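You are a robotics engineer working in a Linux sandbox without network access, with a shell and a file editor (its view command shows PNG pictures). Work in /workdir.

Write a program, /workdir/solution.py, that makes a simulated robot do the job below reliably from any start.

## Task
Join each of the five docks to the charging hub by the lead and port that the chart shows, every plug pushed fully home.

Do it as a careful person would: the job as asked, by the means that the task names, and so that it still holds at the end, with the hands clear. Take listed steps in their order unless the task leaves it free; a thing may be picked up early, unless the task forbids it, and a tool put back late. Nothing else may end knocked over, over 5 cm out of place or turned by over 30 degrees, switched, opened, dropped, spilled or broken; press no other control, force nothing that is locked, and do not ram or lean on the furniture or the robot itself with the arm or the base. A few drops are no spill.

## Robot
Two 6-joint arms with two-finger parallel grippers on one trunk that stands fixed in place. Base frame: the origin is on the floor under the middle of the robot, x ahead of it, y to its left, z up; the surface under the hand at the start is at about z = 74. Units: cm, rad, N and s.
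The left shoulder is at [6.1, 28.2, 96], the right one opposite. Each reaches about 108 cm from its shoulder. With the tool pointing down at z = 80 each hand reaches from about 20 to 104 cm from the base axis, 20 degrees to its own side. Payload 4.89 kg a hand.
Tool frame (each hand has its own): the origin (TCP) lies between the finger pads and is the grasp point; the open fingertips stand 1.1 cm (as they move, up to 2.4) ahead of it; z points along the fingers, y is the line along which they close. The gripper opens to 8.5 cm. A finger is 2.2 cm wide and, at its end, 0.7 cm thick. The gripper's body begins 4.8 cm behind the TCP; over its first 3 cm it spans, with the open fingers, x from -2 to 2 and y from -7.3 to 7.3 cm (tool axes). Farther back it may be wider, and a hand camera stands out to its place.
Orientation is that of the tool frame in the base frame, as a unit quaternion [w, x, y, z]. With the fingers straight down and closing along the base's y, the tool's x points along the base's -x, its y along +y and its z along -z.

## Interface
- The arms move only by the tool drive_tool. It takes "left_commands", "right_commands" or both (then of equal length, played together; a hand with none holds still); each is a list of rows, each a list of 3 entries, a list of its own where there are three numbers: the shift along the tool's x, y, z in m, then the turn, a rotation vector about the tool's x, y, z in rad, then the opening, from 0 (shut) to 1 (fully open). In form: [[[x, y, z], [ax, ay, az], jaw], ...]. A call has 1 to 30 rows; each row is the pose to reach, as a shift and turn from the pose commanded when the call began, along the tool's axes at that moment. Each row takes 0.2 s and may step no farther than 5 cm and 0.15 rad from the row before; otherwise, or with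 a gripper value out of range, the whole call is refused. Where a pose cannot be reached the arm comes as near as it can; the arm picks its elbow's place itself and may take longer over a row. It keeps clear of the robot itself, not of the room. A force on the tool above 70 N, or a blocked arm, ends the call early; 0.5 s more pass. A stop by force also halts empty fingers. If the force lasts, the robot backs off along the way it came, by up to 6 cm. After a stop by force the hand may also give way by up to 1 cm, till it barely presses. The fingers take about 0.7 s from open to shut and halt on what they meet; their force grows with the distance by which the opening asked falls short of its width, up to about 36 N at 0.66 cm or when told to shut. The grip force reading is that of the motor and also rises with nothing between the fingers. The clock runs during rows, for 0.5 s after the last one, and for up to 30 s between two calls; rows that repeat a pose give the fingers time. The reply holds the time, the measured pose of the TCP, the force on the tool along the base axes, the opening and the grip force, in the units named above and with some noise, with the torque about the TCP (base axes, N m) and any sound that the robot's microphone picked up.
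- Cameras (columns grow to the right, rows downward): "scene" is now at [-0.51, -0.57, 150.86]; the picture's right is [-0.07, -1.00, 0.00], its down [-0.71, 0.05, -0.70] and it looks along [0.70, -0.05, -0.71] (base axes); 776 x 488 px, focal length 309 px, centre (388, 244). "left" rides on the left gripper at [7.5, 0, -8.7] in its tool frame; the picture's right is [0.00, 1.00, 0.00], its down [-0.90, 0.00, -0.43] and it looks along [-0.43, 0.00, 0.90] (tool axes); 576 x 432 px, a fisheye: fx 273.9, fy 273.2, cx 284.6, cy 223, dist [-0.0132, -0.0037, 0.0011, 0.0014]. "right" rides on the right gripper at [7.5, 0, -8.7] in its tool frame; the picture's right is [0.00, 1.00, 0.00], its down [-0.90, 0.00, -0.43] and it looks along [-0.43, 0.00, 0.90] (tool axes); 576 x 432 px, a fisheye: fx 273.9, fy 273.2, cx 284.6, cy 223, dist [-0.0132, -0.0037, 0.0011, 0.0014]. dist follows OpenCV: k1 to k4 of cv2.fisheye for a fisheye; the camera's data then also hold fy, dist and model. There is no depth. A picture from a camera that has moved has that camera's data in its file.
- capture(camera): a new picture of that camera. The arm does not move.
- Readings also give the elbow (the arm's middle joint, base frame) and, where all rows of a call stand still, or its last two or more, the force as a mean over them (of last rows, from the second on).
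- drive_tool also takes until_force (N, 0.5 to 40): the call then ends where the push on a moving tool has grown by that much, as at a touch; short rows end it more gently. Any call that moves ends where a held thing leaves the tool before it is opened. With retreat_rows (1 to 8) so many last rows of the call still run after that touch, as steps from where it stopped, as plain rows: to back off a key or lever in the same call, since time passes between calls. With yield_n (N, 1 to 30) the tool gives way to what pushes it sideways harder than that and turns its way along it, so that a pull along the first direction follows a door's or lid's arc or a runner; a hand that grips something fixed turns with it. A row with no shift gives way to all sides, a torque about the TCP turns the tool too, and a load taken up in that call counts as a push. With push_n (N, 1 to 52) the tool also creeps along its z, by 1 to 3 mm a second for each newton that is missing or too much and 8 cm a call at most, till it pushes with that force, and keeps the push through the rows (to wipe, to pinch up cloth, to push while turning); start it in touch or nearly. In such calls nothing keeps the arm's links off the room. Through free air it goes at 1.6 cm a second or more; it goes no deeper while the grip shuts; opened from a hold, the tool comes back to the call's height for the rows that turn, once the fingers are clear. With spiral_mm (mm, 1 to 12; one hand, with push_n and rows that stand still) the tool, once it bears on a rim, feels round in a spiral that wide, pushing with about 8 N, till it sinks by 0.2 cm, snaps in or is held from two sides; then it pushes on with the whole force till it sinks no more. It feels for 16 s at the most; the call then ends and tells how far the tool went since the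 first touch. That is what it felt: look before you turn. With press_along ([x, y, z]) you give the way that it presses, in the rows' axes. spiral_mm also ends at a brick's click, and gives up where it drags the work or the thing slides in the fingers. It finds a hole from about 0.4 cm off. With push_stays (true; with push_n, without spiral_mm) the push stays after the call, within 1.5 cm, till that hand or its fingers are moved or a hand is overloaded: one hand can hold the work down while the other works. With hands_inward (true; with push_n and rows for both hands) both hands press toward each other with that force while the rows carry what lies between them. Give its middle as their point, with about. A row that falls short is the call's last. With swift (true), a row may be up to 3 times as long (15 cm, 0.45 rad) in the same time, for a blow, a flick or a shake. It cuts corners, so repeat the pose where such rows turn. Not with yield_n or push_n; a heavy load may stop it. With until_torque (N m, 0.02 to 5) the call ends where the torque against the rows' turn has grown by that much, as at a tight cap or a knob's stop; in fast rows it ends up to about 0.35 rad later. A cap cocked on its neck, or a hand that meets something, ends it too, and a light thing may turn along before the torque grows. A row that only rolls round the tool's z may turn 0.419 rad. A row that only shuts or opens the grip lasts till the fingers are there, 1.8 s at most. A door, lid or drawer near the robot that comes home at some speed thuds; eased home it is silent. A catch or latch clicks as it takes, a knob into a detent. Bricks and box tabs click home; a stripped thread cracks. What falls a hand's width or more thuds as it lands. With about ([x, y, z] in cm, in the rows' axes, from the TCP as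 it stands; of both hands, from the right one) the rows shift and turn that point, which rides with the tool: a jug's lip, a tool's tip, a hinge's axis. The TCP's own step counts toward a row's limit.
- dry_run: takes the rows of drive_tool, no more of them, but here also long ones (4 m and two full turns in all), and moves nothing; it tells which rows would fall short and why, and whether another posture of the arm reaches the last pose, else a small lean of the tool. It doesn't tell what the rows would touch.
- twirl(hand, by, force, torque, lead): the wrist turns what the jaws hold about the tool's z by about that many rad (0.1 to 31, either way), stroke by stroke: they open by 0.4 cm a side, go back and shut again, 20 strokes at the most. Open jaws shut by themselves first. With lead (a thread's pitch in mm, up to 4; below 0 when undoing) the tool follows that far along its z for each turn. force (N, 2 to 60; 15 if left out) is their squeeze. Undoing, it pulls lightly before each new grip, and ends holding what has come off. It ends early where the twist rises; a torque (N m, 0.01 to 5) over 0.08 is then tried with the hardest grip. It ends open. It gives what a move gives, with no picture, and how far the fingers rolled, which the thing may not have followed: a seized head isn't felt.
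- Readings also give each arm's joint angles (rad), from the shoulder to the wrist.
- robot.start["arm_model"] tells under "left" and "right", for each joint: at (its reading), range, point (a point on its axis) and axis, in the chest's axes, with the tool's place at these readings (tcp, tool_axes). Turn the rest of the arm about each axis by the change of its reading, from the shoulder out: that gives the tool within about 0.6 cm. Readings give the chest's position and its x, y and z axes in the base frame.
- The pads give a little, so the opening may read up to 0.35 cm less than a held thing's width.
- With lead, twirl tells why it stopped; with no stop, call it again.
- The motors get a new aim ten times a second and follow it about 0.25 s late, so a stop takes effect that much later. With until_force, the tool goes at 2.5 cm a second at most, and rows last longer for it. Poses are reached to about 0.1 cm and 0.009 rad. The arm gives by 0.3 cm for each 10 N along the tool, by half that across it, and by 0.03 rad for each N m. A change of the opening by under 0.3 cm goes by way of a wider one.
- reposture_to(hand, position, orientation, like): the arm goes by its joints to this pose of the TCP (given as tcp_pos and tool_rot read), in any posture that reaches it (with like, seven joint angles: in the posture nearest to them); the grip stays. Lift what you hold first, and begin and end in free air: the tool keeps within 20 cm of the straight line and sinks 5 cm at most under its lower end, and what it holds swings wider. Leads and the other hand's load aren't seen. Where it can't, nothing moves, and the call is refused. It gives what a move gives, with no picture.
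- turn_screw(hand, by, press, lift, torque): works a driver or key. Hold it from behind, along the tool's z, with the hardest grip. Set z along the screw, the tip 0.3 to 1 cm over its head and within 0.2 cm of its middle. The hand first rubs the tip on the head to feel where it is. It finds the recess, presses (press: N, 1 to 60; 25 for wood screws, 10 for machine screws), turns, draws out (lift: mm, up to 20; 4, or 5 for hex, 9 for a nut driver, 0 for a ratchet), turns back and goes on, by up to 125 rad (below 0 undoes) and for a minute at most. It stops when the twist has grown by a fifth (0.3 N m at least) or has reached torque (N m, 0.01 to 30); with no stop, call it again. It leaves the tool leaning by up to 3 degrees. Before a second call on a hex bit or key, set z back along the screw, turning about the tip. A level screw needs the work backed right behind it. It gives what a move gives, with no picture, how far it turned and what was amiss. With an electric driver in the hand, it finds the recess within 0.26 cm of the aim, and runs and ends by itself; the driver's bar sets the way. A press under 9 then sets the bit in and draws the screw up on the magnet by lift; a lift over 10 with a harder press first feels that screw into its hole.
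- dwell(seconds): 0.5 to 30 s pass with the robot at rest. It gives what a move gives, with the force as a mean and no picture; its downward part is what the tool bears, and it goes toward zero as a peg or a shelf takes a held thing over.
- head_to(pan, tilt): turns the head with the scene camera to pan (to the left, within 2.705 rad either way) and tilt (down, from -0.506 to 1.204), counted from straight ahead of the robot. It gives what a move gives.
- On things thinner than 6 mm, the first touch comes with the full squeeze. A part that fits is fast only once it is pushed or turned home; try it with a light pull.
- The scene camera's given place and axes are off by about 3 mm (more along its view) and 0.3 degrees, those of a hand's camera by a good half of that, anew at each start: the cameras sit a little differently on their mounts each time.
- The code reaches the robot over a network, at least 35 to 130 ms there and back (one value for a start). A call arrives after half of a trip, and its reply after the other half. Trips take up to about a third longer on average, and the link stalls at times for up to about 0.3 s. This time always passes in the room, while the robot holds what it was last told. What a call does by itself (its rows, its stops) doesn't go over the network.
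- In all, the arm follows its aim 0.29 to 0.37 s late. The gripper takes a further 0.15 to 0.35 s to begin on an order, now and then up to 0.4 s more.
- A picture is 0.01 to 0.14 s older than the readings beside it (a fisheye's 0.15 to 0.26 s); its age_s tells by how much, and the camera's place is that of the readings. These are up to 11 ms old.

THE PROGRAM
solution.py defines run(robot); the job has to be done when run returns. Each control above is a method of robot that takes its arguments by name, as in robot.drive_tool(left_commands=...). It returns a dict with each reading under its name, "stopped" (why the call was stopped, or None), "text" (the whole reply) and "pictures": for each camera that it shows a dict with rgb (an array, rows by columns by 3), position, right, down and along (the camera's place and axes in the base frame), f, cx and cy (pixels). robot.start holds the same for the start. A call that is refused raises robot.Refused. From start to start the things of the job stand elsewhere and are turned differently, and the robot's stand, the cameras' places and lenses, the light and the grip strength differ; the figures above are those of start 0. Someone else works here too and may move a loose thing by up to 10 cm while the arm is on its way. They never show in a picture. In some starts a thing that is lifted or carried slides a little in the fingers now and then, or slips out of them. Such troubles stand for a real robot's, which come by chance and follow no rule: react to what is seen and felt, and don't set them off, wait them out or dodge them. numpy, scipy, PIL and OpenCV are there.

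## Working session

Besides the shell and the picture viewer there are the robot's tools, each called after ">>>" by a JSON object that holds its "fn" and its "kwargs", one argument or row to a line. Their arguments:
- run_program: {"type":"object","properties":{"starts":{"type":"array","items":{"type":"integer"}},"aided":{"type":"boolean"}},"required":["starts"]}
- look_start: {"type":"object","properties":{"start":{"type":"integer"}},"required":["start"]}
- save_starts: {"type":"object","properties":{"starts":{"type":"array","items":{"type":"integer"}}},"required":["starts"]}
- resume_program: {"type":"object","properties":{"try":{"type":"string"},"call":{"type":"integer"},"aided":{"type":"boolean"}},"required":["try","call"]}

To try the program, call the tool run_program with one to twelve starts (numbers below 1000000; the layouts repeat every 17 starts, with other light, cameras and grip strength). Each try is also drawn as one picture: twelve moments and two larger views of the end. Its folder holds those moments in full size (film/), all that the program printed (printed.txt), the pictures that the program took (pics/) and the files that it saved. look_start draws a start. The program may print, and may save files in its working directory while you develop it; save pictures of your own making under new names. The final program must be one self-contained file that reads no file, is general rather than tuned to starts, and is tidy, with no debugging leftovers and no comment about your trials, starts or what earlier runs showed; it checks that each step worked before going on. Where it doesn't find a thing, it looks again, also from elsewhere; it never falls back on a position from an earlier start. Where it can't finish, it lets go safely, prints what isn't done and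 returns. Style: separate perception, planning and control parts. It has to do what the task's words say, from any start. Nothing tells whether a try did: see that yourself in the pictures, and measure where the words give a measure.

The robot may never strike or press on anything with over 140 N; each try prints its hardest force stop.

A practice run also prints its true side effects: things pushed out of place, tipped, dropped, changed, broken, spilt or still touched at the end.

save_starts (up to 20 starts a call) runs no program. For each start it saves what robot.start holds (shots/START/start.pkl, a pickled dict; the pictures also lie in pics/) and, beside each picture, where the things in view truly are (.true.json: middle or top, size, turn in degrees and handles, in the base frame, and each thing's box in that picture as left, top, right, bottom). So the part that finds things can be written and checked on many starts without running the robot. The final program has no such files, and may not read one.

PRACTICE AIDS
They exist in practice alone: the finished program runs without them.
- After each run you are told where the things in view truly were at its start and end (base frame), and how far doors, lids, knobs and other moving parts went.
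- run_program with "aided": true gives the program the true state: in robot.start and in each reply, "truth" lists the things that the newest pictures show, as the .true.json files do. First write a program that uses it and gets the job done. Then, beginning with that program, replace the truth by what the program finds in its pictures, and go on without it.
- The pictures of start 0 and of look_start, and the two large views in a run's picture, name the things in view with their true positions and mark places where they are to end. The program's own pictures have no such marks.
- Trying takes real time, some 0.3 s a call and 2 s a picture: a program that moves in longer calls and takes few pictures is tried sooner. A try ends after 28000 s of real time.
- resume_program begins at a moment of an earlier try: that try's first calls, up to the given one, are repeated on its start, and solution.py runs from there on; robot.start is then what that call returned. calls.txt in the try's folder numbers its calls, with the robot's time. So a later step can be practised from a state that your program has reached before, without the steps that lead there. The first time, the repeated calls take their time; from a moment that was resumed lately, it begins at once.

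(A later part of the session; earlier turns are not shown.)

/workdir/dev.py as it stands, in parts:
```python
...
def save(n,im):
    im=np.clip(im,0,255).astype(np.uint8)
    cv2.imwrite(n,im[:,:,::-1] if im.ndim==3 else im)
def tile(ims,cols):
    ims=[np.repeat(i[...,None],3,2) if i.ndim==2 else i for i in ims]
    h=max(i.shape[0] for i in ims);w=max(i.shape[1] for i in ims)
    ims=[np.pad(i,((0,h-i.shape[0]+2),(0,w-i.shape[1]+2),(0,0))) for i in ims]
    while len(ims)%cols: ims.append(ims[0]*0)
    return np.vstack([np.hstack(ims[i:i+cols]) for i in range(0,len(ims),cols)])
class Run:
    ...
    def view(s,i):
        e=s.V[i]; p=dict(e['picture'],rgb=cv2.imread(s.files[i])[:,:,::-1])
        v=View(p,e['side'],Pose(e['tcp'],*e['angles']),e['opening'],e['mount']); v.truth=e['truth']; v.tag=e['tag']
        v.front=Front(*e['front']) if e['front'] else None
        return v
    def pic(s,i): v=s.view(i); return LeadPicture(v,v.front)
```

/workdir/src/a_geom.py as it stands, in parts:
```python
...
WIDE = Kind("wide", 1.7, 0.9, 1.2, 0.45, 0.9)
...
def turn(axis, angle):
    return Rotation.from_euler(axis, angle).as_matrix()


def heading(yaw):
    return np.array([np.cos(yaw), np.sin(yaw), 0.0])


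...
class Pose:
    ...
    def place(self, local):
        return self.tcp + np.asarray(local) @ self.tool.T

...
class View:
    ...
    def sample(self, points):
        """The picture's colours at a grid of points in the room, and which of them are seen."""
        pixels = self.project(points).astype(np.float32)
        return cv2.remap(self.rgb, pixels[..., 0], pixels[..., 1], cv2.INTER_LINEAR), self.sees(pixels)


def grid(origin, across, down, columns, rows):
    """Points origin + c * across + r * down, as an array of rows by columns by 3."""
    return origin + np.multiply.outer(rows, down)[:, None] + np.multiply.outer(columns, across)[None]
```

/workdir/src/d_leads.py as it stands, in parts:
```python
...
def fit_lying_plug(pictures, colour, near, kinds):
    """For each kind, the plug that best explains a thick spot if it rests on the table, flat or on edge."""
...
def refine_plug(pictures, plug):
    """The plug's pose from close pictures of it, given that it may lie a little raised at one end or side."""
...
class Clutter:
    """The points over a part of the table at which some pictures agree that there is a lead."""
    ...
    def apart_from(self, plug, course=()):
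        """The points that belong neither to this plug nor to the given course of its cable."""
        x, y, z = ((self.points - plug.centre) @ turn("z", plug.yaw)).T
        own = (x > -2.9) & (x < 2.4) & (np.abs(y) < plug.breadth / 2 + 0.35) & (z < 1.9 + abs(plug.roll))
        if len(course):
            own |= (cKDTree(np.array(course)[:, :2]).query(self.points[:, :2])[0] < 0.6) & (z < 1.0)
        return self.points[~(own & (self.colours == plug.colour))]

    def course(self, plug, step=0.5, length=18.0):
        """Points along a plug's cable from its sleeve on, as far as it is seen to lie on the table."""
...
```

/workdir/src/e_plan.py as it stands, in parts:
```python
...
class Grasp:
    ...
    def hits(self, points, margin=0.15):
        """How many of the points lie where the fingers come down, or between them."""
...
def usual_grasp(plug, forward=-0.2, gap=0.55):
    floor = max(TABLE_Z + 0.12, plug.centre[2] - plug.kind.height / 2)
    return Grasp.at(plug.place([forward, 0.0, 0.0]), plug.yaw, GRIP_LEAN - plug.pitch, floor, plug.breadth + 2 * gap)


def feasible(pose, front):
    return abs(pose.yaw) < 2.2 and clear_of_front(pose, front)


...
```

```bash
cd /workdir && cat src/g_job.py
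```

```text
# ---------------------------------------------------------------------------
# The job
# ---------------------------------------------------------------------------

class Job:
    def __init__(self, robot):
        self.robot = robot
        self.hands = {side: Hand(robot, side) for side in SIDES}
        self.front = self.hub = None
        self.ports = []
        self.wiring = {}
        self.seated = set()
        self.setbacks = {}
        self.tipping_side = 1.0

    def pose_both(self, pose_of):
        move_together(self.robot, [(hand, pose_of(side)) for side, hand in self.hands.items()])

    def pose_one(self, hand, pose):
        """Takes one hand to a pose while the other makes room."""
        self.pose_both(lambda side: pose if side == hand.side else park_pose(side))

    def look_both(self):
        return [hand.look() for hand in self.hands.values()]

    # Finding the ports and reading the chart

    def find_station(self):
        for rise in (0.0, 4.0, 8.0):
            self.pose_both(lambda side: overview_pose(side, rise))
            views = self.look_both()
            self.front = find_front(views)
            if self.front is not None:
                self.hub = find_hub(self.front, views)
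                return
        raise Setback("the hub and the docks were not found")

    def measure_ports(self):
        views = []
        for farther in (0.0, 8.0, -5.0):
            for outward, *angles in ((30.0, 0.0, 0.75, 0.0), (19.0, -0.45, 0.55, 0.2)):
                self.pose_both(lambda side: close_up_pose(self.front, self.hub, side, outward + farther, *angles))
                views += self.look_both()
            for hand in self.hands.values():
                for outward, *angles in ((13.0, 0.45, 0.85, -0.2), (1.0, -0.1, 0.65, 0.0)):
                    self.pose_one(hand, close_up_pose(self.front, self.hub, hand.side, outward + farther / 2, *angles))
                    views.append(hand.look())
                self.pose_one(hand, overview_pose(hand.side))
            self.ports = gather_ports(views, self.front, self.hub)
            if len(self.ports) == 2 * len(COLOURS) and min(len(port.sightings) for port in self.ports) > 1:
                front, mounts, misses = adjust(self.ports, self.front)
                if np.percentile(misses, 90) < 1.5:
                    self.front = front
                    for side, hand in self.hands.items():
                        hand.mount = mounts[side]
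                    return
        raise Setback("not all of the ports were found")

    def read_wiring(self):
        hand = self.hands["left" if self.hub < 0 else "right"]
        for aside, height, before in ((0, 32, 13), (6, 36, 11), (-8, 30, 15), (12, 33, 17), (0, 34, 22)):
            self.pose_one(hand, Pose(self.front.point(self.hub + aside, height, before), self.front.yaw, 1.15))
            self.wiring = read_chart(hand.look(), self.front, self.hub, self.ports) or {}
            if self.wiring:
                self.pose_one(hand, survey_pose(self.front, self.hub, hand.side))
                return
        raise Setback("the chart could not be read")

    # Choosing a plug

    def open_kinds(self, colour):
        return [kind for kind in KINDS if (colour, kind) not in self.seated]

    def seated_points(self, colour):
        return [port.point - BODY_LENGTH / 2 * self.front.inward
                for key, port in self.wiring.items() if key in self.seated and key[0] == colour]

    def survey(self, vantage):
        """The loose plugs, and the clutter on the table, as seen from one of several vantages."""
        back, outward = ((0.0, 0.0), (10.0, 0.0), (-5.0, -8.0), (3.0, 12.0))[vantage % 4]
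        self.pose_both(lambda side: survey_pose(self.front, self.hub, side, back, outward))
        pictures = [LeadPicture(view, self.front) for view in self.look_both()]
        plugs = [plug for colour in COLOURS if self.open_kinds(colour)
                 for plug in loose_plugs(pictures, colour, self.open_kinds(colour), self.seated_points(colour))]
        return plugs, Clutter(pictures, self.front, self.front.point(self.hub, 0.0, 22.0), (24.0, 60.0), 0.3)

    def choose(self, plugs, clutter):
        def cost(plug):
            return (harm(plug, plugs, self.wiring, self.front) + self.setbacks.get(plug.key, 0.0)
                    + 0.8 * (plugging_grasp(plug, clutter, self.front) is None))
        return min(plugs, key=cost)

    def hand_for(self, *points):
        """The hand on whose side these points lie, or else the other if only that one reaches them."""
        hands = sorted(self.hands.values(), key=lambda hand: -SIDES[hand.side] * sum(point[1] for point in points))
        poses = [Pose(point + 2.3 * UP, self.front.yaw, GRIP_LEAN) for point in points]
        return next((hand for hand in hands if all(hand.reaches(pose) for pose in poses)), None)

    # Taking a plug

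    def inspect(self, hand, plug):
        """Looks at a plug from close by; returns its pose and the clutter round it."""
        pictures = []
        for pose in inspection_poses(plug.centre, self.front):
            self.pose_one(hand, pose)
            pictures.append(LeadPicture(hand.look(), self.front))
        fits = fit_lying_plug(pictures, plug.colour, plug.centre, self.open_kinds(plug.colour))
        plug = min((refine_plug(pictures, fit) for fit in fits.values()), key=lambda fit: fit.misfit)
        if plug.misfit > 0.45:
            raise Setback(f"the {plug.colour} plug is not where it was seen")
        clutter = Clutter(pictures, self.front, plug.centre - 5.0 * heading(plug.yaw), (17.0, 17.0), 0.2)
        reverse = Plug(plug.colour, plug.kind, plug.centre, wrap(plug.yaw + np.pi), misfit=plug.misfit)
        if len(clutter.course(plug)) < 4 and len(clutter.course(reverse)) > 10:
            plug = reverse
        return plug, clutter

    def shut_on(self, hand, grasp, plug):
        """Comes down over a grasp, checks that the plug has not been moved meanwhile, and shuts the fingers."""
        hand.jaw = grasp.opening / FULL_OPENING
        self.pose_one(hand, grasp.pose.shifted(HOVER * UP))
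        picture = LeadPicture(hand.look(), self.front)
        if 0.3 + 1.5 * plug.misfit < Outline([picture], plug.colour, plug.centre).misfit(plug) < UNSEEN:
            raise Setback(f"the {plug.colour} lead has been moved")
        if not (hand.move(grasp.pose.shifted(1.3 * UP), step=2.0, rest=1, until_force=4)
                and hand.settle(grasp.pose.shifted(0.9 * UP), 0.1, 3, until_force=4)):
            raise Setback(f"the fingers met something over the {plug.colour} lead")
        hand.settle(grasp.pose, 0.07, 3, until_force=4)
        if hand.pose.tcp[2] > grasp.pose.tcp[2] + 0.22:
            raise Setback(f"the fingers did not get down beside the {plug.colour} lead")
        hand.grip(0.0, rest=4)

    def take(self, hand, plug, grasp):
        self.shut_on(hand, grasp, plug)
        kind = min(self.open_kinds(plug.colour), key=lambda kind: abs(kind.width - hand.opening))
        if abs(kind.width - 0.02 - hand.opening) > 0.12:
            raise Setback(f"the fingers did not shut on the {plug.colour} plug alone")
        centre = hand.pose.tool.T @ (plug.centre - hand.pose.tcp) * [1, 0, 1]
        return Hold(plug.colour, kind, centre, hand.pose.lean + plug.pitch)

    def draw_out(self, hand, plug, drag):
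        """Draws a plug by its cable to where the fingers can get at it."""
        self.shut_on(hand, drag.grasp, plug)
        if not 0.1 < hand.opening < 0.6:
            raise Setback(f"the fingers missed the {plug.colour} cable")
        if hand.move(hand.pose.at_height(drag.goal.tcp[2]), step=1.0, until_force=4):
            hand.move(drag.goal, step=1.5, until_force=4)
        hand.shift(-0.7 * UP, step=0.5, until_force=3)
        hand.grip(drag.grasp.opening)

    def tip_over(self, hand, plug, grasp):
        """Lays a plug flat that stands on its edge; each time toward the other side."""
        self.shut_on(hand, grasp, plug)
        self.tipping_side *= -1
        local = hand.pose.tool.T @ (plug.centre - hand.pose.tcp)
        tipped = Pose.aiming(plug.centre + 0.9 * UP, local, hand.pose.yaw, hand.pose.lean, 0.75 * self.tipping_side)
        if hand.shift(0.9 * UP, step=1.0, until_force=4):
            hand.move(tipped, step=1.0, until_force=4)
        hand.grip(grasp.opening)

    # Plugging in

    def carry(self, hand, hold, pose):
        arrived = hand.move(pose, step=2.0, until_force=5)
        if abs(hand.opening - hold.kind.width) > 0.25:
            raise Setback(f"the {hold.colour} plug slipped out of the fingers")
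        if not arrived:
            raise Setback(f"the {hold.colour} lead caught on the way")

    def bring(self, hand, hold, port):
        lifted = hand.pose.shifted((TABLE_Z + CARRY_HEIGHT - hold.plug(hand.pose).centre[2]) * UP)
        self.carry(hand, hold, lifted)
        self.carry(hand, hold, hold.facing(port, self.front, 2.0, CARRY_HEIGHT - PORT_HEIGHT))
        self.carry(hand, hold, hold.facing(port, self.front, 1.0))

    def depth(self, hand, hold, port):
        return (hand.pose.place(hold.tip) - port.point) @ self.front.inward

    def push_home(self, hand):
        hand.shift(1.2 * self.front.inward, step=0.15, until_force=PUSH_HOME)

    def insert(self, hand, hold, port):
        """Pushes a plug into its port; if it bears on the rim, tries a little higher, lower and aside."""
        for above, aside in ((0, 0), (0.2, 0), (-0.2, 0), (0.4, 0), (-0.4, 0), (0, 0.2), (0, -0.2), (0.6, 0)):
            before = hold.facing(port, self.front, 0.35, above).shifted(aside * self.front.rightward)
            hand.settle(before, 0.07, 5, until_force=8)
            mark = len(hand.sounds)
            hand.shift(1.9 * self.front.inward, step=0.15, until_force=18)
            if hand.heard("snap", mark) or self.depth(hand, hold, port) > hold.kind.shell_length - 0.15:
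                self.push_home(hand)
                return
            hand.move(before.shifted(-0.4 * self.front.inward), step=0.5)
        raise Setback(f"the {hold.colour} plug did not go into its port")

    def let_go(self, hand, hold):
        hand.grip(hold.kind.width + 0.9, rest=4)
        hand.shift(2.5 * UP - 0.6 * self.front.inward, step=1.0, until_force=6)

    def check_seat(self, hand, key):
        """Looks whether a plug is fully home, and pushes it again if it stands out of its port."""
        colour, kind = key
        port = self.wiring[key]
        for _ in range(3):
            self.pose_one(hand, seat_check_pose(port, self.front))
            gap = seat_gap(hand.look(), self.front, port, colour)
            if gap is not None and gap < 0.22 or gap is None and not self.push_again(hand, key, 0.3):
                return gap is not None
            if gap is None:
                return True
            self.push_again(hand, key, gap)
        return False

    def push_again(self, hand, key, gap):
        """Takes hold of a plug in its port and pushes it home; tells whether it was there."""
        colour, kind = key
        centre = self.wiring[key].point - (BODY_LENGTH / 2 + gap + 0.35) * self.front.inward
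        grasp = Grasp.at(centre, self.front.yaw, GRIP_LEAN, centre[2] - kind.height / 2, kind.width + 1.0)
        hand.jaw = grasp.opening / FULL_OPENING
        self.pose_one(hand, grasp.pose.shifted(3.0 * UP))
        there = hand.move(grasp.pose, step=1.0, until_force=4) and hand.settle(grasp.pose, 0.1, 3, until_force=4)
        if there:
            hand.grip(0.0, rest=4)
            there = abs(hand.opening - kind.width) < 0.2
        if there:
            self.push_home(hand)
        self.let_go(hand, Hold(colour, kind, centre, GRIP_LEAN))
        return there

    def put_down(self, hand):
        """Lays down what the hand holds, clear of the front."""
        if hand.opening > 0.15:
            back = max(0.0, 9.0 - self.front.before(hand.pose.tcp))
            hand.shift(-back * self.front.inward, step=2.0, until_force=5)
            hand.move(hand.pose.at_height(TABLE_Z + 2.9), step=1.0, until_force=3)
        hand.grip(hand.opening + 1.0)

    def withdraw(self, hand):
        if hand.jaw == 0.0:
            self.put_down(hand)
        if hand.pose.tcp[2] < TABLE_Z + 9.5:
            hand.move(hand.pose.at_height(TABLE_Z + 10.0), step=2.0, until_force=8)
        hand.move(Pose(hand.pose.at_height(TABLE_Z + 15.0).tcp - 3.0 * self.front.inward, self.front.yaw, GRIP_LEAN))
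        hand.jaw = 1.0

    def handle(self, hand, plug, far, in_reach):
        """Plugs a plug in if it can be taken as it lies, and otherwise gets it into a better position."""
        plug, clutter = self.inspect(hand, plug)
        port = self.wiring[plug.key]
        grasp = plugging_grasp(plug, clutter, self.front)
        if grasp and in_reach and hand.reaches(Pose(port.point + 2.3 * UP, self.front.yaw, GRIP_LEAN)):
            hold = self.take(hand, plug, grasp)
            self.bring(hand, hold, self.wiring[hold.key])
            self.insert(hand, hold, self.wiring[hold.key])
            self.let_go(hand, hold)
            if not self.check_seat(hand, hold.key):
                raise Setback(f"the {hold.colour} plug is not home")
            self.seated.add(hold.key)
            return
        grasp = tipping_grasp(plug, clutter, self.front) if plug.on_edge else None
        if grasp:
            self.tip_over(hand, plug, grasp)
            return
        anchor = next((self.wiring[key] for key in self.seated if key[0] == plug.colour), None)
        drag = plan_drag(plug, clutter, far, self.front, port, anchor)
        if drag is None:
            raise Setback(f"there is no room to take the {plug.colour} lead")
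        self.draw_out(hand, plug, drag)

    def attend(self, plug, far):
        both_ends = self.hand_for(plug.centre, self.wiring[plug.key].point)
        hand = both_ends or self.hand_for(plug.centre)
        self.setbacks[plug.key] = self.setbacks.get(plug.key, 0.0) + 0.2
        try:
            if hand is None:
                raise Setback(f"the {plug.colour} plug is out of reach")
            self.handle(hand, plug, far, both_ends is not None)
        except Setback:
            self.setbacks[plug.key] += 0.6
        if hand is not None:
            self.withdraw(hand)

    def check_all(self):
        """Looks at every plug that should be home, and forgets those that are not."""
        for hand in self.hands.values():
            hand.sounds.clear()
        for key in sorted(self.seated, key=lambda key: self.front.along(self.wiring[key].point)):
            hand = self.hands["left" if self.wiring[key].point[1] > 0 else "right"]
            if not self.check_seat(hand, key):
                self.seated.remove(key)

    def work(self):
        self.find_station()
        self.measure_ports()
        self.read_wiring()
        vantage = 0
        for _ in range(40):
            if len(self.seated) == len(self.wiring) or any(hand.heard("pop") for hand in self.hands.values()):
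                self.check_all()
            if len(self.seated) == len(self.wiring):
                break
            plugs, clutter = self.survey(vantage)
            if plugs:
                self.attend(self.choose(plugs, clutter), clutter)
            vantage = 0 if plugs else vantage + 1
        self.pose_both(park_pose)


def run(robot):
    Job(robot).work()
```

```bash
cd /workdir && cat zz_debug.py dev.py sh.py lg.sh build.sh; ./lg.sh 009_start4 | head -80
```

```text
# ===== debug wrapper (not part of the final program) =====
import pickle as _pk, functools as _ft, time as _tm
np.set_printoptions(precision=2,suppress=True,linewidth=250)
_LOG=open('log.txt','w'); _VIEWS=[]; _S=dict(n=0,t=0,truth={},depth=0,job=None,tag='')
def _w(*a): print(' '*_S['depth']+' '.join(str(x) for x in a),file=_LOG,flush=True)
def _short(t):
    import re
    t=re.sub(r'the force on the tool changed by as much as was asked; the commanded pose now lies on the row.s line.*','FORCE',t); return t[:200]
def _f(x):
    if isinstance(x,Plug): return f'Plug({x.colour} {x.kind.name} {x.centre} y{x.yaw:.2f} p{x.pitch:.2f} r{x.roll:.2f} m{x.misfit:.2f})'
    if isinstance(x,Hold): return f'Hold({x.colour} {x.kind.name} {x.centre} l{x.lean:.3f})'
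    if isinstance(x,Pose): return f'Pose({x.tcp} {x.angles})'
    if isinstance(x,Grasp): return f'Grasp({_f(x.pose)} o{x.opening:.2f})'
    if isinstance(x,Hand): return x.side
    if isinstance(x,Port): return f'Port{x.point}'
    if isinstance(x,Drag): return f'Drag({_f(x.grasp)} -> {_f(x.goal)} c{x.cost:.1f})'
    if isinstance(x,Kind): return x.name
    if isinstance(x,(LeadPicture,View,Job,Front,Clutter)): return '.'
    if isinstance(x,(list,tuple)): return '['+' '.join(_f(y) for y in x)+']'
    if isinstance(x,(float,np.floating)): return f'{x:.2f}'
    return str(x)
class _Robot:
    def __init__(s,r): s.r=r; s.start=r.start
    def __getattr__(s,name):
        def call(**kw):
            o=getattr(s.r,name)(**kw); _S['n']+=1; _S['t']=o.get('t',_S['t']); _S['o']=o
            for t in o.get('truth') or []: _S['truth'][t['name']]=t
            if name=='drive_tool':
                sides=[k for k in SIDES if k+'_commands' in kw]
                opts={k:v for k,v in kw.items() if not k.endswith('commands')}
                extra=[l for l in o['text'].split('\n') if not l.startswith(('left','right','chest','head','t:'))]
                if len(sides)==1 or extra:
                    k=sides[0]; P=Pose.of(o[k+'_tcp_pos'],Rotation.from_quat(np.roll(o[k+'_tool_rot'],-1)).as_matrix())
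                    _w(f"#{_S['n']} t{o['t']} {k[0]} n{len(kw[k+'_commands'])}",_f(P),'F',np.array(o.get(k+'_mean force') or o[k+'_force']).round(1),'w',o[k+'_gripper_width'],_f(list(opts.values())) if opts else '',_short(' '.join(extra)))
            return o
        return call
_look=Hand.look
def _look2(self):
    v=_look(self); o=_S['o']; j=_S['job']
    _VIEWS.append(dict(n=_S['n'],tag=_S['tag'],side=self.side,tcp=v.pose.tcp,angles=v.pose.angles,opening=v.opening,mount=self.mount,picture={k:x for k,x in o['pictures'][self.side].items() if k!='rgb'},truth=o.get('truth'),front=j.front and (j.front.distance,j.front.yaw)))
    t=''
    if self.jaw==0 and o.get('truth'):
        c=min((t for t in o['truth'] if 'plug' in t['name']),key=lambda t:np.linalg.norm(t['centre']-v.pose.tcp),default=None)
        if c: t=f"TRUE {c['name']} {c['centre']} local {v.pose.tool.T@(c['centre']-v.pose.tcp)}"
    _w(f"#{_S['n']} look{len(_VIEWS)-1} {self.side}",t); return v
Hand.look=_look2
def _trace(owner,name,quiet=False):
    f=getattr(owner,name) if owner else globals()[name]
    @_ft.wraps(f)
    def g(*a,**k):
        if isinstance(a[0],Job): _S['job']=a[0]
        old=_S['tag']; _S['tag']=name
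        if not quiet: _w('>',name,_f(a[1:] if owner else a)[:260])
        _S['depth']+=1
        try: r=f(*a,**k)
        except Exception as e: _w('!!',name,repr(e)); raise
        finally: _S['depth']-=1; _S['tag']=old
        if r is not None:
            _w('<',name,_f(r))
            p=r[0] if isinstance(r,tuple) and len(r)>1 else None
            if isinstance(p,Plug) and _S['truth']:
                t=_S['truth'].get(f'{p.colour} {p.kind.name} plug'); _w('  TRUE',t and (t['centre'],round(float(wrap(np.radians(t['yaw']+90))),2)))
        return r
    setattr(owner,name,g) if owner else globals().__setitem__(name,g)
for _n in [n for n in vars(Job) if not n.startswith('_') and n not in ('pose_both','pose_one','look_both','open_kinds','hand_for','survey','seated_points','carry','depth','choose','attend','push_home')]:
    if callable(getattr(Job,_n)): _trace(Job,_n)
_ins=Job.insert
def _ins2(self,hand,hold,port):
    hand.look(); return _ins(self,hand,hold,port)
Job.insert=_ins2
_brg=Job.bring
def _brg2(self,hand,hold,port):
    hand.look(); return _brg(self,hand,hold,port)
Job.bring=_brg2
_cho=Job.choose
def _cho2(self,plugs,clutter):
    _w('SURVEY',' '.join(f'{p.colour[0]}{p.kind.name[0]}({p.centre[0]:.0f},{p.centre[1]:.0f},{p.yaw:.1f}{"E" if p.on_edge else ""} m{p.misfit:.2f} h{harm(p,plugs,self.wiring,self.front):.1f}{"" if plugging_grasp(p,clutter,self.front) else "B"})' for p in plugs)); return _cho(self,plugs,clutter)
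Job.choose=_cho2
_trace(None,'seat_gap',True)
_adj=adjust
def adjust(ports,front):
    r=_adj(ports,front); _w('adjust',r[0],np.percentile(r[2],[50,90,100]),[p.point for p in ports][4]); return r
_run=run
def run(robot):
    try: _run(_Robot(robot))
    finally:
        j=_S['job']
        _pk.dump(dict(views=_VIEWS,hub=j.hub,wiring={(k[0],k[1].name):p.point for k,p in j.wiring.items()}),open('log.pkl','wb'))
        print('seated',len(j.seated))
import glob,pickle,numpy as np,cv2
np.set_printoptions(precision=3,suppress=True,linewidth=200)
exec(''.join(open(f).read() for f in sorted(glob.glob('/workdir/src/[a-z]_*.py'))),globals())
def qR(q): return Rotation.from_quat([q[1],q[2],q[3],q[0]]).as_matrix()
def save(n,im):
    im=np.clip(im,0,255).astype(np.uint8)
    cv2.imwrite(n,im[:,:,::-1] if im.ndim==3 else im)
def tile(ims,cols):
    ims=[np.repeat(i[...,None],3,2) if i.ndim==2 else i for i in ims]
    h=max(i.shape[0] for i in ims);w=max(i.shape[1] for i in ims)
    ims=[np.pad(i,((0,h-i.shape[0]+2),(0,w-i.shape[1]+2),(0,0))) for i in ims]
    while len(ims)%cols: ims.append(ims[0]*0)
    return np.vstack([np.hstack(ims[i:i+cols]) for i in range(0,len(ims),cols)])
class Run:
    def __init__(s,d):
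        s.d=glob.glob(f'/workdir/runs/{d}')[0]; s.log=pickle.load(open(s.d+'/log.pkl','rb'))
        s.files=[f for f in sorted(glob.glob(s.d+'/pics/*.png'),key=lambda f:int(f.split('/')[-1].split('_')[0])) if not f.split('/')[-1].startswith('000_')]
        s.V=s.log['views']; s.files=s.files[-len(s.V):]
    def view(s,i):
        e=s.V[i]; p=dict(e['picture'],rgb=cv2.imread(s.files[i])[:,:,::-1])
        v=View(p,e['side'],Pose(e['tcp'],*e['angles']),e['opening'],e['mount']); v.truth=e['truth']; v.tag=e['tag']
        v.front=Front(*e['front']) if e['front'] else None
        return v
    def pic(s,i): v=s.view(i); return LeadPicture(v,v.front)
import sys
from dev import *
r=Run(sys.argv[1]); cols=int(sys.argv[2]); ims=[]
for a in sys.argv[3:]:
    z=a.endswith('z'); i=int(a.rstrip('z')); im=r.view(i).rgb
    im=255*(im/255)**0.8
    im=cv2.resize(im[110:290,155:415],None,fx=1.77,fy=1.77,interpolation=cv2.INTER_CUBIC) if z else im[:318,58:518]
    im=np.ascontiguousarray(im[::-1,::-1]); cv2.putText(im,str(i),(4,18),0,.6,(255,255,0),2); ims.append(im)
save('v/a.png',tile(ims,cols))
#!/bin/bash
# compact event list of runs
for d in "$@"; do echo "== $d"; python3 - $d <<'P'
import sys,re,glob
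out=[]
for l in open(glob.glob('/workdir/runs/'+sys.argv[1])[0]+'/log.txt'):
    l=l.strip()
    m=re.match(r'#(\d+)',l)
    if m: n=m.group(1)
    k=re.search(r'look(\d+)',l)
    if k: look=k.group(1)
    if l.startswith('> handle'): m=re.search(r'\[(\w)\w+ Plug\((\w)\w+ (\w)',l); out.append(f'\n  #{n} L{int(look)+1} {m.group(1)}:{m.group(2)}{m.group(3)}')
    elif l.startswith('> draw_out'): out.append('DRAG')
    elif l.startswith('> tip_over'): out.append('TIP')
    elif l.startswith('> push_again'): out.append('AGAIN')
    elif l.startswith('> check_all'): out.append('\n  CHECK')
    elif l.startswith('< seat_gap'): out.append(l.split()[-1])
    elif l.startswith('!! handle'): out.append(l[18:-1])
    elif l.startswith('!! work'): out.append(l)
    if '[18]' in l: out.append('snap' if 'snap' in l else 'miss')
    if 'heard' in l and 'snap' not in l: out.append(re.search(r'heard: (\w+)',l).group(1).upper()+f'#{n}')
s=' '.join(out)
s=re.sub(r'\n  #\d+ L\d+ (\w:\w\w) snap (-?0\.[01]\d) (?=\n)',r' \1',s)
print(s)
P
done
#!/bin/bash
cd /workdir
if [ "$1" = final ]; then cat src/[a-z]_*.py > solution.py; else cat src/[a-z]_*.py zz_debug.py > solution.py; fi
python3 -m pyflakes solution.py 2>/dev/null | grep -v "redefinition of unused" ; python3 -m py_compile solution.py
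== 009_start4

  #25 L13 r:gs snap AGAIN  r:ws
  #96 L31 l:bs DRAG  r:gw
  #153 L46 l:bs DRAG  l:ys
  #207 L61 l:yw DRAG 
  #230 L67 l:yw DRAG 
  #253 L73 l:yw DRAG 
  #276 L79 l:ww DRAG 
  #299 L85 l:yw DRAG 
  #322 L91 l:bw 'there is no room to take the blue lead' 
  #334 L96 l:yw DRAG 
  #358 L102 l:yw DRAG 
  #381 L108 l:bw 'there is no room to take the blue lead' 
  #393 L113 l:ww DRAG 
  #416 L119 r:rs DRAG  r:rs
  #470 L134 l:rw DRAG 
  #493 L140 l:rw DRAG 
  #517 L146 l:rw DRAG 
  #540 L152 l:rw DRAG 
  #563 L158 r:rw DRAG  r:rw
  #617 L173 r:ww DRAG 
  #641 L179 r:ww DRAG 
  #665 L185 l:ww DRAG 
  #688 L191 l:ww DRAG 
  #711 L197 l:yw DRAG 
  #734 L203 l:ww DRAG 
  #757 L209 l:yw DRAG 
  #780 L215 l:ww DRAG 
  #803 L221 l:ww DRAG 
  #827 L227 l:ww DRAG 
  #850 L233 l:yw DRAG 
  #873 L239 l:yw DRAG 
  #896 L245 l:ww DRAG 
  #919 L251 l:bw 'there is no room to take the blue lead' 
  #931 L256 l:yw DRAG 
  #954 L262 l:bs DRAG
```

```bash
cd /workdir && cat src/b_station.py src/c_chart.py; ls runs; du -sh runs; df -h . | tail -1
```

```text
# ---------------------------------------------------------------------------
# Perception: the hub and the docks
# ---------------------------------------------------------------------------

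@dataclass
class Front:
    """The upright plane in which the fronts of the hub and the docks stand."""
    distance: float
    yaw: float

    @property
    def inward(self):
        return heading(self.yaw)

    @property
    def rightward(self):
        return heading(self.yaw - np.pi / 2)

    def point(self, along, height, before=0.0):
        return (self.distance - before) * self.inward + along * self.rightward + (TABLE_Z + height) * UP

    def along(self, point):
        return point @ self.rightward

    def before(self, point):
        return self.distance - point @ self.inward

    def picture(self, view, along, heights):
        points = grid(self.point(0.0, 0.0), self.rightward, UP, along, heights)
        rgb, seen = view.sample(points)
        return rgb.mean(axis=2), seen


def find_front(views):
    """Sweeps an upright plane through the room to where two views agree on what it shows."""
    def agreement(front, step):
        along, heights = np.arange(-60, 60, step), np.arange(5.0, 0.5, -step)
        details, both = [], True
        for view in views:
            grey, seen = front.picture(view, along, heights)
            grey = np.log(grey + 10)
            details.append(cv2.GaussianBlur(grey, (0, 0), 0.7) - cv2.blur(grey, (13, 1)))
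            both = both & seen
        a, b = (np.clip(d, -0.25, 0.25) * both for d in details)
        return (a * b).sum() / np.sqrt((a * a).sum() * (b * b).sum() + 1e-9)

    def best(distances, yaws, step):
        fronts = [Front(d, y) for d in distances for y in yaws]
        scores = [agreement(f, step) for f in fronts]
        return fronts[int(np.argmax(scores))], max(scores)

    front, _ = best(np.arange(64, 98, 0.6), np.arange(-0.3, 0.31, 0.03), 0.4)
    front, score = best(front.distance + np.arange(-0.6, 0.61, 0.15),
                        front.yaw + np.arange(-0.03, 0.031, 0.005), 0.2)
    return front if score > 0.3 else None


def soft_box(xs, ys, width, height, blur):
    def edge(values, size):
        return 1 / (1 + np.exp(np.clip(1.7 * (np.abs(values) - size / 2) / blur, -30, 30)))
    return np.outer(edge(ys, height), edge(xs, width))


def port_pattern(kind, step, blur):
    """A hub's port is a light rim on a dark front, a dock's a dark slot in a light one."""
    xs, ys = step * np.arange(-round(1.1 / step), round(1.1 / step) + 1), \
        step * np.arange(-round(0.6 / step), round(0.6 / step) + 1)
    if kind is WIDE:
        pattern = soft_box(xs, ys, 1.52, 0.76, blur) - 1.25 * soft_box(xs, ys, 1.34, 0.58, blur)
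    else:
        pattern = -soft_box(xs, ys, 0.95, 0.38, blur)
    return pattern.astype(np.float32)


def peak_offset(values):
    a, b, c = values
    return 0.5 * (a - c) / min(a - 2 * b + c, -1e-9)


def spot_ports(view, front, kind, span):
    """The points on the front, within span, at which a view shows ports for this kind of plug."""
    step = 0.04
    along = np.arange(span[0] - 1.2, span[1] + 1.2, step)
    heights = np.arange(PORT_HEIGHT + 1.3, PORT_HEIGHT - 1.3, -step)
    grey, seen = front.picture(view, along, heights)
    blur = 0.8 * np.linalg.norm(front.point(np.mean(span), PORT_HEIGHT) - view.position) / view.focal[0]
    pattern = port_pattern(kind, step, blur)
    rows, columns = pattern.shape
    score = cv2.matchTemplate(grey, pattern, cv2.TM_CCOEFF_NORMED)
    peaks = (score == ndimage.maximum_filter(score, (41, 61))) & (score > (0.5 if kind is WIDE else 0.75))
    found = []
    for r, c in np.argwhere(peaks[1:-1, 1:-1]) + 1:
        window = np.s_[r:r + rows, c:c + columns]
        if seen[window].all() and grey[window].std() > 0.08 * grey[window].mean():
            row = r + rows // 2 + peak_offset(score[r - 1:r + 2, c])
            column = c + columns // 2 + peak_offset(score[r, c - 1:c + 2])
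            found.append(front.point(along[0] + step * column, heights[0] - step * row))
    return found


def find_hub(front, views):
    """Where along the front the dark hub stands between the light docks."""
    step = 0.5
    along = np.arange(-60, 60, step)
    profiles = []
    for view in views:
        grey, seen = front.picture(view, along, np.arange(4.6, 2.4, -0.2))
        distance = np.abs(along - front.along(view.position)) + 1000 * ~seen.all(axis=0)
        profiles.append((np.log(np.median(grey, axis=0) + 10), distance))
    profile = np.where(profiles[0][1] < profiles[1][1], profiles[0][0], profiles[1][0])
    offsets = np.abs(np.arange(-19, 19 + step, step))
    dark, light = offsets < 9.5, offsets > 11.5
    return along[np.argmax(np.convolve(profile, light / light.sum() - dark / dark.sum(), "same")[40:-40]) + 40]


@dataclass(eq=False)
class Port:
    """A socket: the middle of its mouth, and the pixels at which some views show it."""
    kind: Kind
    point: np.ndarray
    sightings: list = field(default_factory=list)


def gather_ports(views, front, hub):
    """The five hub ports and five dock ports, left to right, that these views show most often."""
    ports = []
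    for view in views:
        for middle in hub + np.arange(-56, 57, 7.0):
            kind = WIDE if abs(middle - hub) < 10 else SMALL
            line = front.point(middle, PORT_HEIGHT) - view.position
            if np.linalg.norm(line) > 36 or line @ front.inward < 0.55 * np.linalg.norm(line):
                continue
            for point in spot_ports(view, front, kind, (middle - 3.7, middle + 3.7)):
                port = next((p for p in ports if p.kind is kind and np.linalg.norm(p.point - point) < 1.2), None)
                if port is None:
                    port = Port(kind, point)
                    ports.append(port)
                if all(other is not view for other, _ in port.sightings):
                    port.sightings.append((view, view.project(point)))
    ports.sort(key=lambda port: -len(port.sightings))
    chosen = [port for kind in KINDS for port in [p for p in ports if p.kind is kind][:len(COLOURS)]]
    return sorted(chosen, key=lambda port: front.along(port.point))


def adjust(ports, front):
    """Fits the ports' places, the front and both cameras' mounts to all sightings at once.

    Moves the ports to their fitted places; returns the front, the mounts and the errors in pixels.
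    """
    def unpack(values):
        fitted = Front(values[0], values[1])
        mounts = dict(zip(SIDES, values[3:15].reshape(2, 6) * MOUNT_SPREAD))
        offsets = values[15:].reshape(-1, 3)
        points = [fitted.point(along, values[2] + 0.03 * up, 0.03 * out) for along, up, out in offsets]
        return fitted, mounts, points

    def misses(values):
        _, mounts, points = unpack(values)
        for view in {view for port in ports for view, _ in port.sightings}:
            view.remount(mounts[view.side])
        return np.array([view.project(point) - pixel
                         for port, point in zip(ports, points) for view, pixel in port.sightings])

    def residuals(values):
        priors = np.concatenate([[(values[2] - PORT_HEIGHT) / 0.015], values[3:15], values[16::3], values[17::3]])
        return np.concatenate([misses(values).ravel() / 0.2, priors])

    start = [front.distance, front.yaw, PORT_HEIGHT] + [0.0] * 12
    start += [value for port in ports for value in (front.along(port.point), 0.0, 0.0)]
    values = least_squares(residuals, start, loss="soft_l1", f_scale=2.0, x_scale="jac", max_nfev=40).x
    front, mounts, points = unpack(values)
    for port, point in zip(ports, points):
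        port.point = point
    return front, mounts, np.linalg.norm(misses(values), axis=1)


# ---------------------------------------------------------------------------
# Perception: the chart
# ---------------------------------------------------------------------------

def ramp(values, low, high):
    return np.clip((values - low) / (high - low), 0.0, 1.0)


def colour_shares(relative):
    """How much of each lead colour there is in RGB values given relative to a grey ground."""
    r, g, b = np.moveaxis(np.log(np.maximum(relative, 0.0) + 0.15), -1, 0)
    warmth = (g - b) / np.maximum(r - b, 0.05)
    coolness = (g - r) / np.maximum(b - r, 0.05)
    return {
        "blue": ramp(b - r, 0.2, 0.9) * ramp(-coolness, -1.0, -0.8),
        "green": ramp(g - r, 0.1, 0.6) * ramp(coolness, 0.9, 1.1) * ramp(g - b, 0.0, 0.1),
        "red": ramp(r - g, 0.2, 0.9) * ramp(-warmth, -0.5, -0.35),
        "yellow": ramp(g - b, 0.25, 0.95) * ramp(warmth, 0.35, 0.5) * ramp(-warmth, -1.25, -1.05),
    }


def port_label(port, front):
    """The print beside a port, cut to its outline: a digit over a hub port, a word under a dock's."""
    half, top, bottom = (1.3, 7.0, 4.7) if port.kind is WIDE else (4.1, 2.8, 0.4)
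    view = min((view for view, _ in port.sightings), key=lambda v: np.linalg.norm(v.position - port.point))
    grey, _ = front.picture(view, front.along(port.point) + np.arange(-half, half, 0.04), np.arange(top, bottom, -0.04))
    ink = np.abs(grey - np.median(grey))
    labels, count = ndimage.label(ink > 0.5 * np.percentile(ink, 99))
    letters = [k for k, window in enumerate(ndimage.find_objects(labels), 1)
               if 15 < labels[window].shape[0] < 50 and k not in labels[:, [0, -1]]]
    rows, columns = np.nonzero(np.isin(labels, letters)) if letters else np.nonzero(np.ones_like(labels))
    return grey[max(rows.min() - 3, 0):rows.max() + 4, max(columns.min() - 3, 0):columns.max() + 4]


def likeness(label, strip, heights):
    """The best correlation of a label with any part of a strip, at these heights in pixels."""
    best = -1.0
    for height, squeeze in itertools.product(heights, np.geomspace(0.6, 1.4, 18)):
        width = round(label.shape[1] / label.shape[0] * height * squeeze)
        if width < strip.shape[1]:
            pattern = cv2.resize(label, (width, height), interpolation=cv2.INTER_AREA)
            best = max(best, cv2.matchTemplate(strip, pattern, cv2.TM_CCOEFF_NORMED).max())
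    return best


def number_tiles(rgb, seen, step):
    """The middles (column, row) of the five dark tiles that begin the chart's rows, top down."""
    light = rgb.max(axis=2)
    paper = ndimage.grey_closing(light, round(6 / step))
    dark = ndimage.binary_closing((light < 0.5 * paper) & seen)
    dark = ndimage.binary_opening(ndimage.binary_fill_holes(dark), np.ones((round(1.6 / step),) * 2))
    labels, count = ndimage.label(dark)
    middles = [[(w[1].start + w[1].stop - 1) / 2, (w[0].start + w[0].stop - 1) / 2]
               for w in ndimage.find_objects(labels) if 2.0 < max(labels[w].shape) * step < 6.5
               and (ndimage.binary_erosion(dark[w], iterations=3) & (light[w] > 0.55 * paper[w])).any()]
    middles = np.array(sorted(middles, key=lambda middle: middle[1]))
    best, tiles = 0.25, None
    for top, bottom in itertools.combinations(middles, 2):
        pitch = (bottom - top) / (len(COLOURS) - 1)
        if 2.5 < pitch[1] * step < 7.0 and abs(pitch[0]) < 0.3 * pitch[1]:
            gaps = np.linalg.norm(top + np.outer(range(len(COLOURS)), pitch) - middles[:, None], axis=2)
            if gaps.min(axis=0).max() < best * pitch[1]:
                best, tiles = gaps.min(axis=0).max() / pitch[1], middles[gaps.argmin(axis=0)]
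    return tiles


def chart_rows(view, front, hub):
    """The chart's rows as level strips, 40 pixels from row to row, each beginning with its tile."""
    step = 0.1
    points = grid(front.point(hub, 0.0, -19.0), front.rightward, UP, np.arange(-45, 45, step), np.arange(42, 2, -step))
    rgb, seen = view.sample(points)
    tiles = number_tiles(rgb, seen, step)
    if tiles is None:
        return None
    down = (tiles[-1] - tiles[0]) / (len(tiles) - 1)

    def strip(tile, slope):
        across = down[1] * np.array([1.0, slope])
        pixels = grid(tile, across, down, np.arange(-28, 340) / 40, np.arange(-20, 21) / 40).astype(np.float32)
        return cv2.remap(rgb, pixels[..., 0], pixels[..., 1], cv2.INTER_LINEAR)

    def crispness(strip):
        return (np.diff(strip[9:32, 55:190].mean(axis=1), axis=0) ** 2).sum()

    return [max((strip(tile, slope) for slope in np.arange(-0.25, 0.25, 0.008)), key=crispness) for tile in tiles]


def assign(scores):
    """The best column for each row, and by how much that beats the best other assignment."""
    rows, columns = linear_sum_assignment(scores, maximize=True)
    totals = sorted(scores[rows, list(order)].sum() for order in itertools.permutations(columns))
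    return columns, totals[-1] - totals[-2]


def read_chart(view, front, hub, ports):
    """The port for each plug, as a dict by (colour, kind); None if the chart is not read surely."""
    strips = chart_rows(view, front, hub)
    if strips is None:
        return None
    colour_scores = []
    for strip in strips:
        paper = np.percentile(strip[:, 60:180], 80, axis=(0, 1))
        shares = colour_shares(np.median(strip[18:23, 60:180], axis=(0, 1)) / paper)
        shares["white"] = 1 - max(shares.values())
        colour_scores.append([shares[colour] for colour in COLOURS])
    colours, margin = assign(np.array(colour_scores))
    wiring = {}
    for kind, window, heights in ((WIDE, np.s_[2:-2, 8:48], range(20, 33, 2)),
                                  (SMALL, np.s_[5:-5, 170:], range(12, 24, 2))):
        sockets = [port for port in ports if port.kind is kind]
        labels = [port_label(port, front) for port in sockets]
        scores = np.array([[likeness(label, strip[window].mean(axis=2), heights) for label in labels]
                           for strip in strips])
        order, lead = assign(scores)
        margin = min(margin, lead)
        wiring.update({(COLOURS[c], kind): sockets[k] for c, k in zip(colours, order)})
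    return wiring if margin > 0.1 else None
002_start1
003_start0
004_start0
005_start0
006_start0
006_start1
006_start10
006_start11
006_start2
006_start3
006_start4
006_start5
006_start6
006_start7
006_start8
006_start9
007_start12
007_start13
007_start14
007_start15
007_start16
007_start18
007_start21
007_start23
007_start26
008_start0
009_start0
009_start1
009_start15
009_start4
620M	runs
/dev/vda        252G  2.1G   80G   3% /
```

```bash
cd /workdir && cat > t4.py <<'E'
from dev import *
import sys
r=Run(sys.argv[1]); 
def dbg(i0,colour,kinds):
    pics=[r.pic(i) for i in range(i0,i0+3)]
    front=pics[0].view.front
    near=pics[0].view.pose.place([2.2,0,11.5])
    t=[t for t in pics[1].view.truth if t['name']==f'{colour} {kinds[0].name} plug'][0]
    print('truth',t)
    near=np.array(t['centre'])
    fits=fit_lying_plug(pics,colour,near,kinds)
    plug=min((refine_plug(pics,f) for f in fits.values()),key=lambda f:f.misfit)
    print(plug)
    cl=Clutter(pics,front,plug.centre-5*heading(plug.yaw),(17.,17.),0.2)
    pts=cl.apart_from(plug)
    for gap in (.55,.3):
        for fw in (-.2,.1):
            g=usual_grasp(plug,fw,gap); print(gap,fw,feasible(g.pose,front),g.hits(pts))
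    loc=(pts-plug.centre)@turn('z',plug.yaw)
    print(loc[(np.abs(loc[:,:2])<2.5).all(1)][:30])
    print(len(cl.course(plug)))
dbg(61,'yellow',[WIDE]); dbg(91,'blue',[WIDE])
E
python3 t4.py 009_start4; grep -n "look61" -B6 -A22 runs/009_start4/log.txt | cut -c1-250
```

```text
truth {'name': 'yellow wide plug', 'centre': [69.8, 41.1, 74.4], 'size': [1.7, 0.9, 4.4], 'yaw': -77.0, 'tilt': 90, 'foot_top_z': [74.0, 74.9]}
Plug(colour='yellow', kind=Kind(name='wide', width=1.7, height=0.9, shell_width=1.2, shell_height=0.45, shell_length=0.9), centre=array([69.694, 41.157, 74.45 ]), yaw=np.float64(0.22807393154893107), pitch=np.float64(0.0), roll=np.float64(0.0), misfit=np.float64(0.0345048775146548))
0.55 -0.2 True 4
0.55 0.1 True 2
0.3 -0.2 True 4
0.3 0.1 True 2
[[-2.046  0.341  1.95 ]
 [-1.852  0.296  1.95 ]
 [-1.657  0.251  1.95 ]
 [-1.462  0.205  1.95 ]]
36
truth {'name': 'blue wide plug', 'centre': [56.8, 43.2, 74.5], 'size': [1.7, 0.9, 4.4], 'yaw': 45.0, 'tilt': 91, 'foot_top_z': [74.0, 75.0]}
Plug(colour='blue', kind=Kind(name='wide', width=1.7, height=0.9, shell_width=1.2, shell_height=0.45, shell_length=0.9), centre=array([56.774, 43.204, 74.47 ]), yaw=np.float64(-0.7546295156711653), pitch=np.float64(0.003673313759300128), roll=np.float64(0.022908200594852258), misfit=np.float64(0.018951659036497842))
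0.55 -0.2 True 6
0.55 0.1 True 5
0.3 -0.2 True 6
0.3 0.1 True 5
[[-0.785 -0.979  1.93 ]
 [-1.214 -1.107  1.93 ]
 [-1.068 -0.97   1.93 ]
 [-1.497 -1.098  1.93 ]
 [-1.351 -0.961  1.93 ]
 [-1.779 -1.09   1.93 ]
 [-2.062 -1.081  1.93 ]]
11
225-  #204 t361.9 l n1 Pose([73.89 37.96 89.01] [-0.    0.31  0.  ]) F [ 0.1 -0.1  0. ] w 2.28  
226- #206 look59 left 
227- #207 look60 right 
228- SURVEY bw(57,43,-0.8 m0.02 h1.5) bs(52,46,-1.4 m0.10 h2.1B) yw(70,41,0.3 m0.04 h0.5) ww(62,-2,0.3 m0.06 h1.4B) rw(71,9,0.3 m0.04 h2.7) rs(74,2,0.4 m0.28 h2.0B)
229- > handle [left Plug(yellow wide [69.63 41.11 74.45] y0.25 p0.00 r0.00 m0.04) . True]
230-  > inspect [left Plug(yellow wide [69.63 41.11 74.45] y0.25 p0.00 r0.00 m0.04)]
231:   #211 look61 left 
232-   #213 look62 left 
233-   #215 look63 left 
234-  < inspect [Plug(yellow wide [69.69 41.16 74.45] y0.23 p0.00 r0.00 m0.03) .]
235-    TRUE ([69.8, 41.1, 74.4], 0.23)
236-  > draw_out [left Plug(yellow wide [69.69 41.16 74.45] y0.23 p0.00 r0.00 m0.03) Drag(Grasp(Pose([64.12 39.6  76.48] [0.38 0.04 0.  ]) o1.30) -> Pose([58.34 37.98 77.48] [0.38 0.04 0.  ]) c7.9)]
237-   > shut_on [left Grasp(Pose([64.12 39.6  76.48] [0.38 0.04 0.  ]) o1.30) Plug(yellow wide [69.69 41.16 74.45] y0.23 p0.00 r0.00 m0.03)]
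238-    #217 look64 left 
239-    #218 t383.7 l n4 Pose([64.12 39.61 77.71] [0.38 0.04 0.  ]) F [-0.3  0.2 -0.3] w 1.38 [4] 
240-    #219 t384.8 l n2 Pose([64.17 39.62 77.38] [0.37 0.04 0.  ]) F [ 0.4 -0.5 -0.5] w 1.38 [4] 
241-    #220 t386.2 l n3 Pose([64.11 39.61 76.54] [0.38 0.04 0.  ]) F [-0.4 -0.3  0.9] w 1.38 [4] 
242-    #221 t388.4 l n5 Pose([64.12 39.61 76.54] [0.38 0.04 0.  ]) F [ 0.3  0.2 -0.3] w 0.3  
243-   #222 t389.5 l n1 Pose([64.08 39.6  77.44] [0.38 0.04 0.  ]) F [-0.6 -0.2 -0.5] w 0.3 [4] 
244-   #223 t392.6 l n4 Pose([58.37 38.02 77.55] [0.37 0.04 0.  ]) F [ 0.5  0.6 -0.5] w 0.3 [4] 
245-   #224 t393.8 l n2 Pose([58.4  38.04 76.76] [0.37 0.04 0.  ]) F [ 1.   0.2 -0.7] w 0.3 [3] 
246-   #225 t395.7 l n3 Pose([58.4  38.04 76.76] [0.37 0.04 0.  ]) F [0.1 0.  0.1] w 1.36  
247- > withdraw [left]
248-  #226 t399.4 l n4 Pose([58.36 38.   84.02] [0.37 0.04 0.  ]) F [-0.4  0.   0. ] w 1.36 [8] 
249-  #227 t401.2 l n5 Pose([55.36 38.04 89.08] [ 0.   0.3 -0. ]) F [0.2 0.4 0.1] w 1.36  
250- #229 look65 left 
251- #230 look66 right 
252- SURVEY bw(57,43,-0.8 m0.02 h1.5) bs(51,46,-1.4 m0.09 h2.1B) yw(64,43,0.7 m0.04 h0.6) ww(62,-2,0.3 m0.06 h1.4B) rw(73,2,0.3E m0.30 h1.0B) rs(71,9,0.3 m0.04 h2.3B)
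253- > handle [left Plug(yellow wide [64.47 43.25 74.45] y0.74 p0.00 r0.00 m0.04) . True]
```

```bash
cd /workdir && cat >> dev.py <<'E'
def topdown(views,z=74.3,xs=(40,90),ys=(-62,62),step=0.2):
    pts=grid(np.array([0,0,z]),np.array([0,-1.,0]),np.array([-1.,0,0]),np.arange(-ys[1],-ys[0],step),np.arange(-xs[1],-xs[0],step))
    out=np.zeros(pts.shape,np.float32); best=np.full(pts.shape[:2],1e9)
    for v in views:
        rgb,seen=v.sample(pts); d=np.linalg.norm(pts-v.position,axis=-1)+1e6*~seen
        m=(d<best)&seen; out[m]=rgb[m]; best=np.minimum(best,d)
    return 255*(out/255)**0.8
def surveys(r):
    V=r.V; return [i for i in range(len(V)-1) if V[i]['side']=='left' and V[i+1]['side']=='right' and V[i]['tag']=='work']
E
cat > sv.py <<'E'
import sys
from dev import *
ims=[]
for a in sys.argv[2:]:
    d,ks=a.split(':'); r=Run(d); S=surveys(r)
    for k in (range(len(S)) if ks=='all' else map(int,ks.split(','))):
        i=S[k]; im=np.ascontiguousarray(topdown([r.view(i),r.view(i+1)],step=0.25)); cv2.putText(im,f'{d[4:]} s{k} L{i}',(4,14),0,.45,(255,255,0),1); ims.append(im)
save('v/a.png',tile(ims,int(sys.argv[1])))
E
python3 sv.py 3 009_start0:0,4,8 009_start1:0,5,-1 009_start4:0,7,-1 009_start15:0,6,-1
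```

```text
(no output)
```

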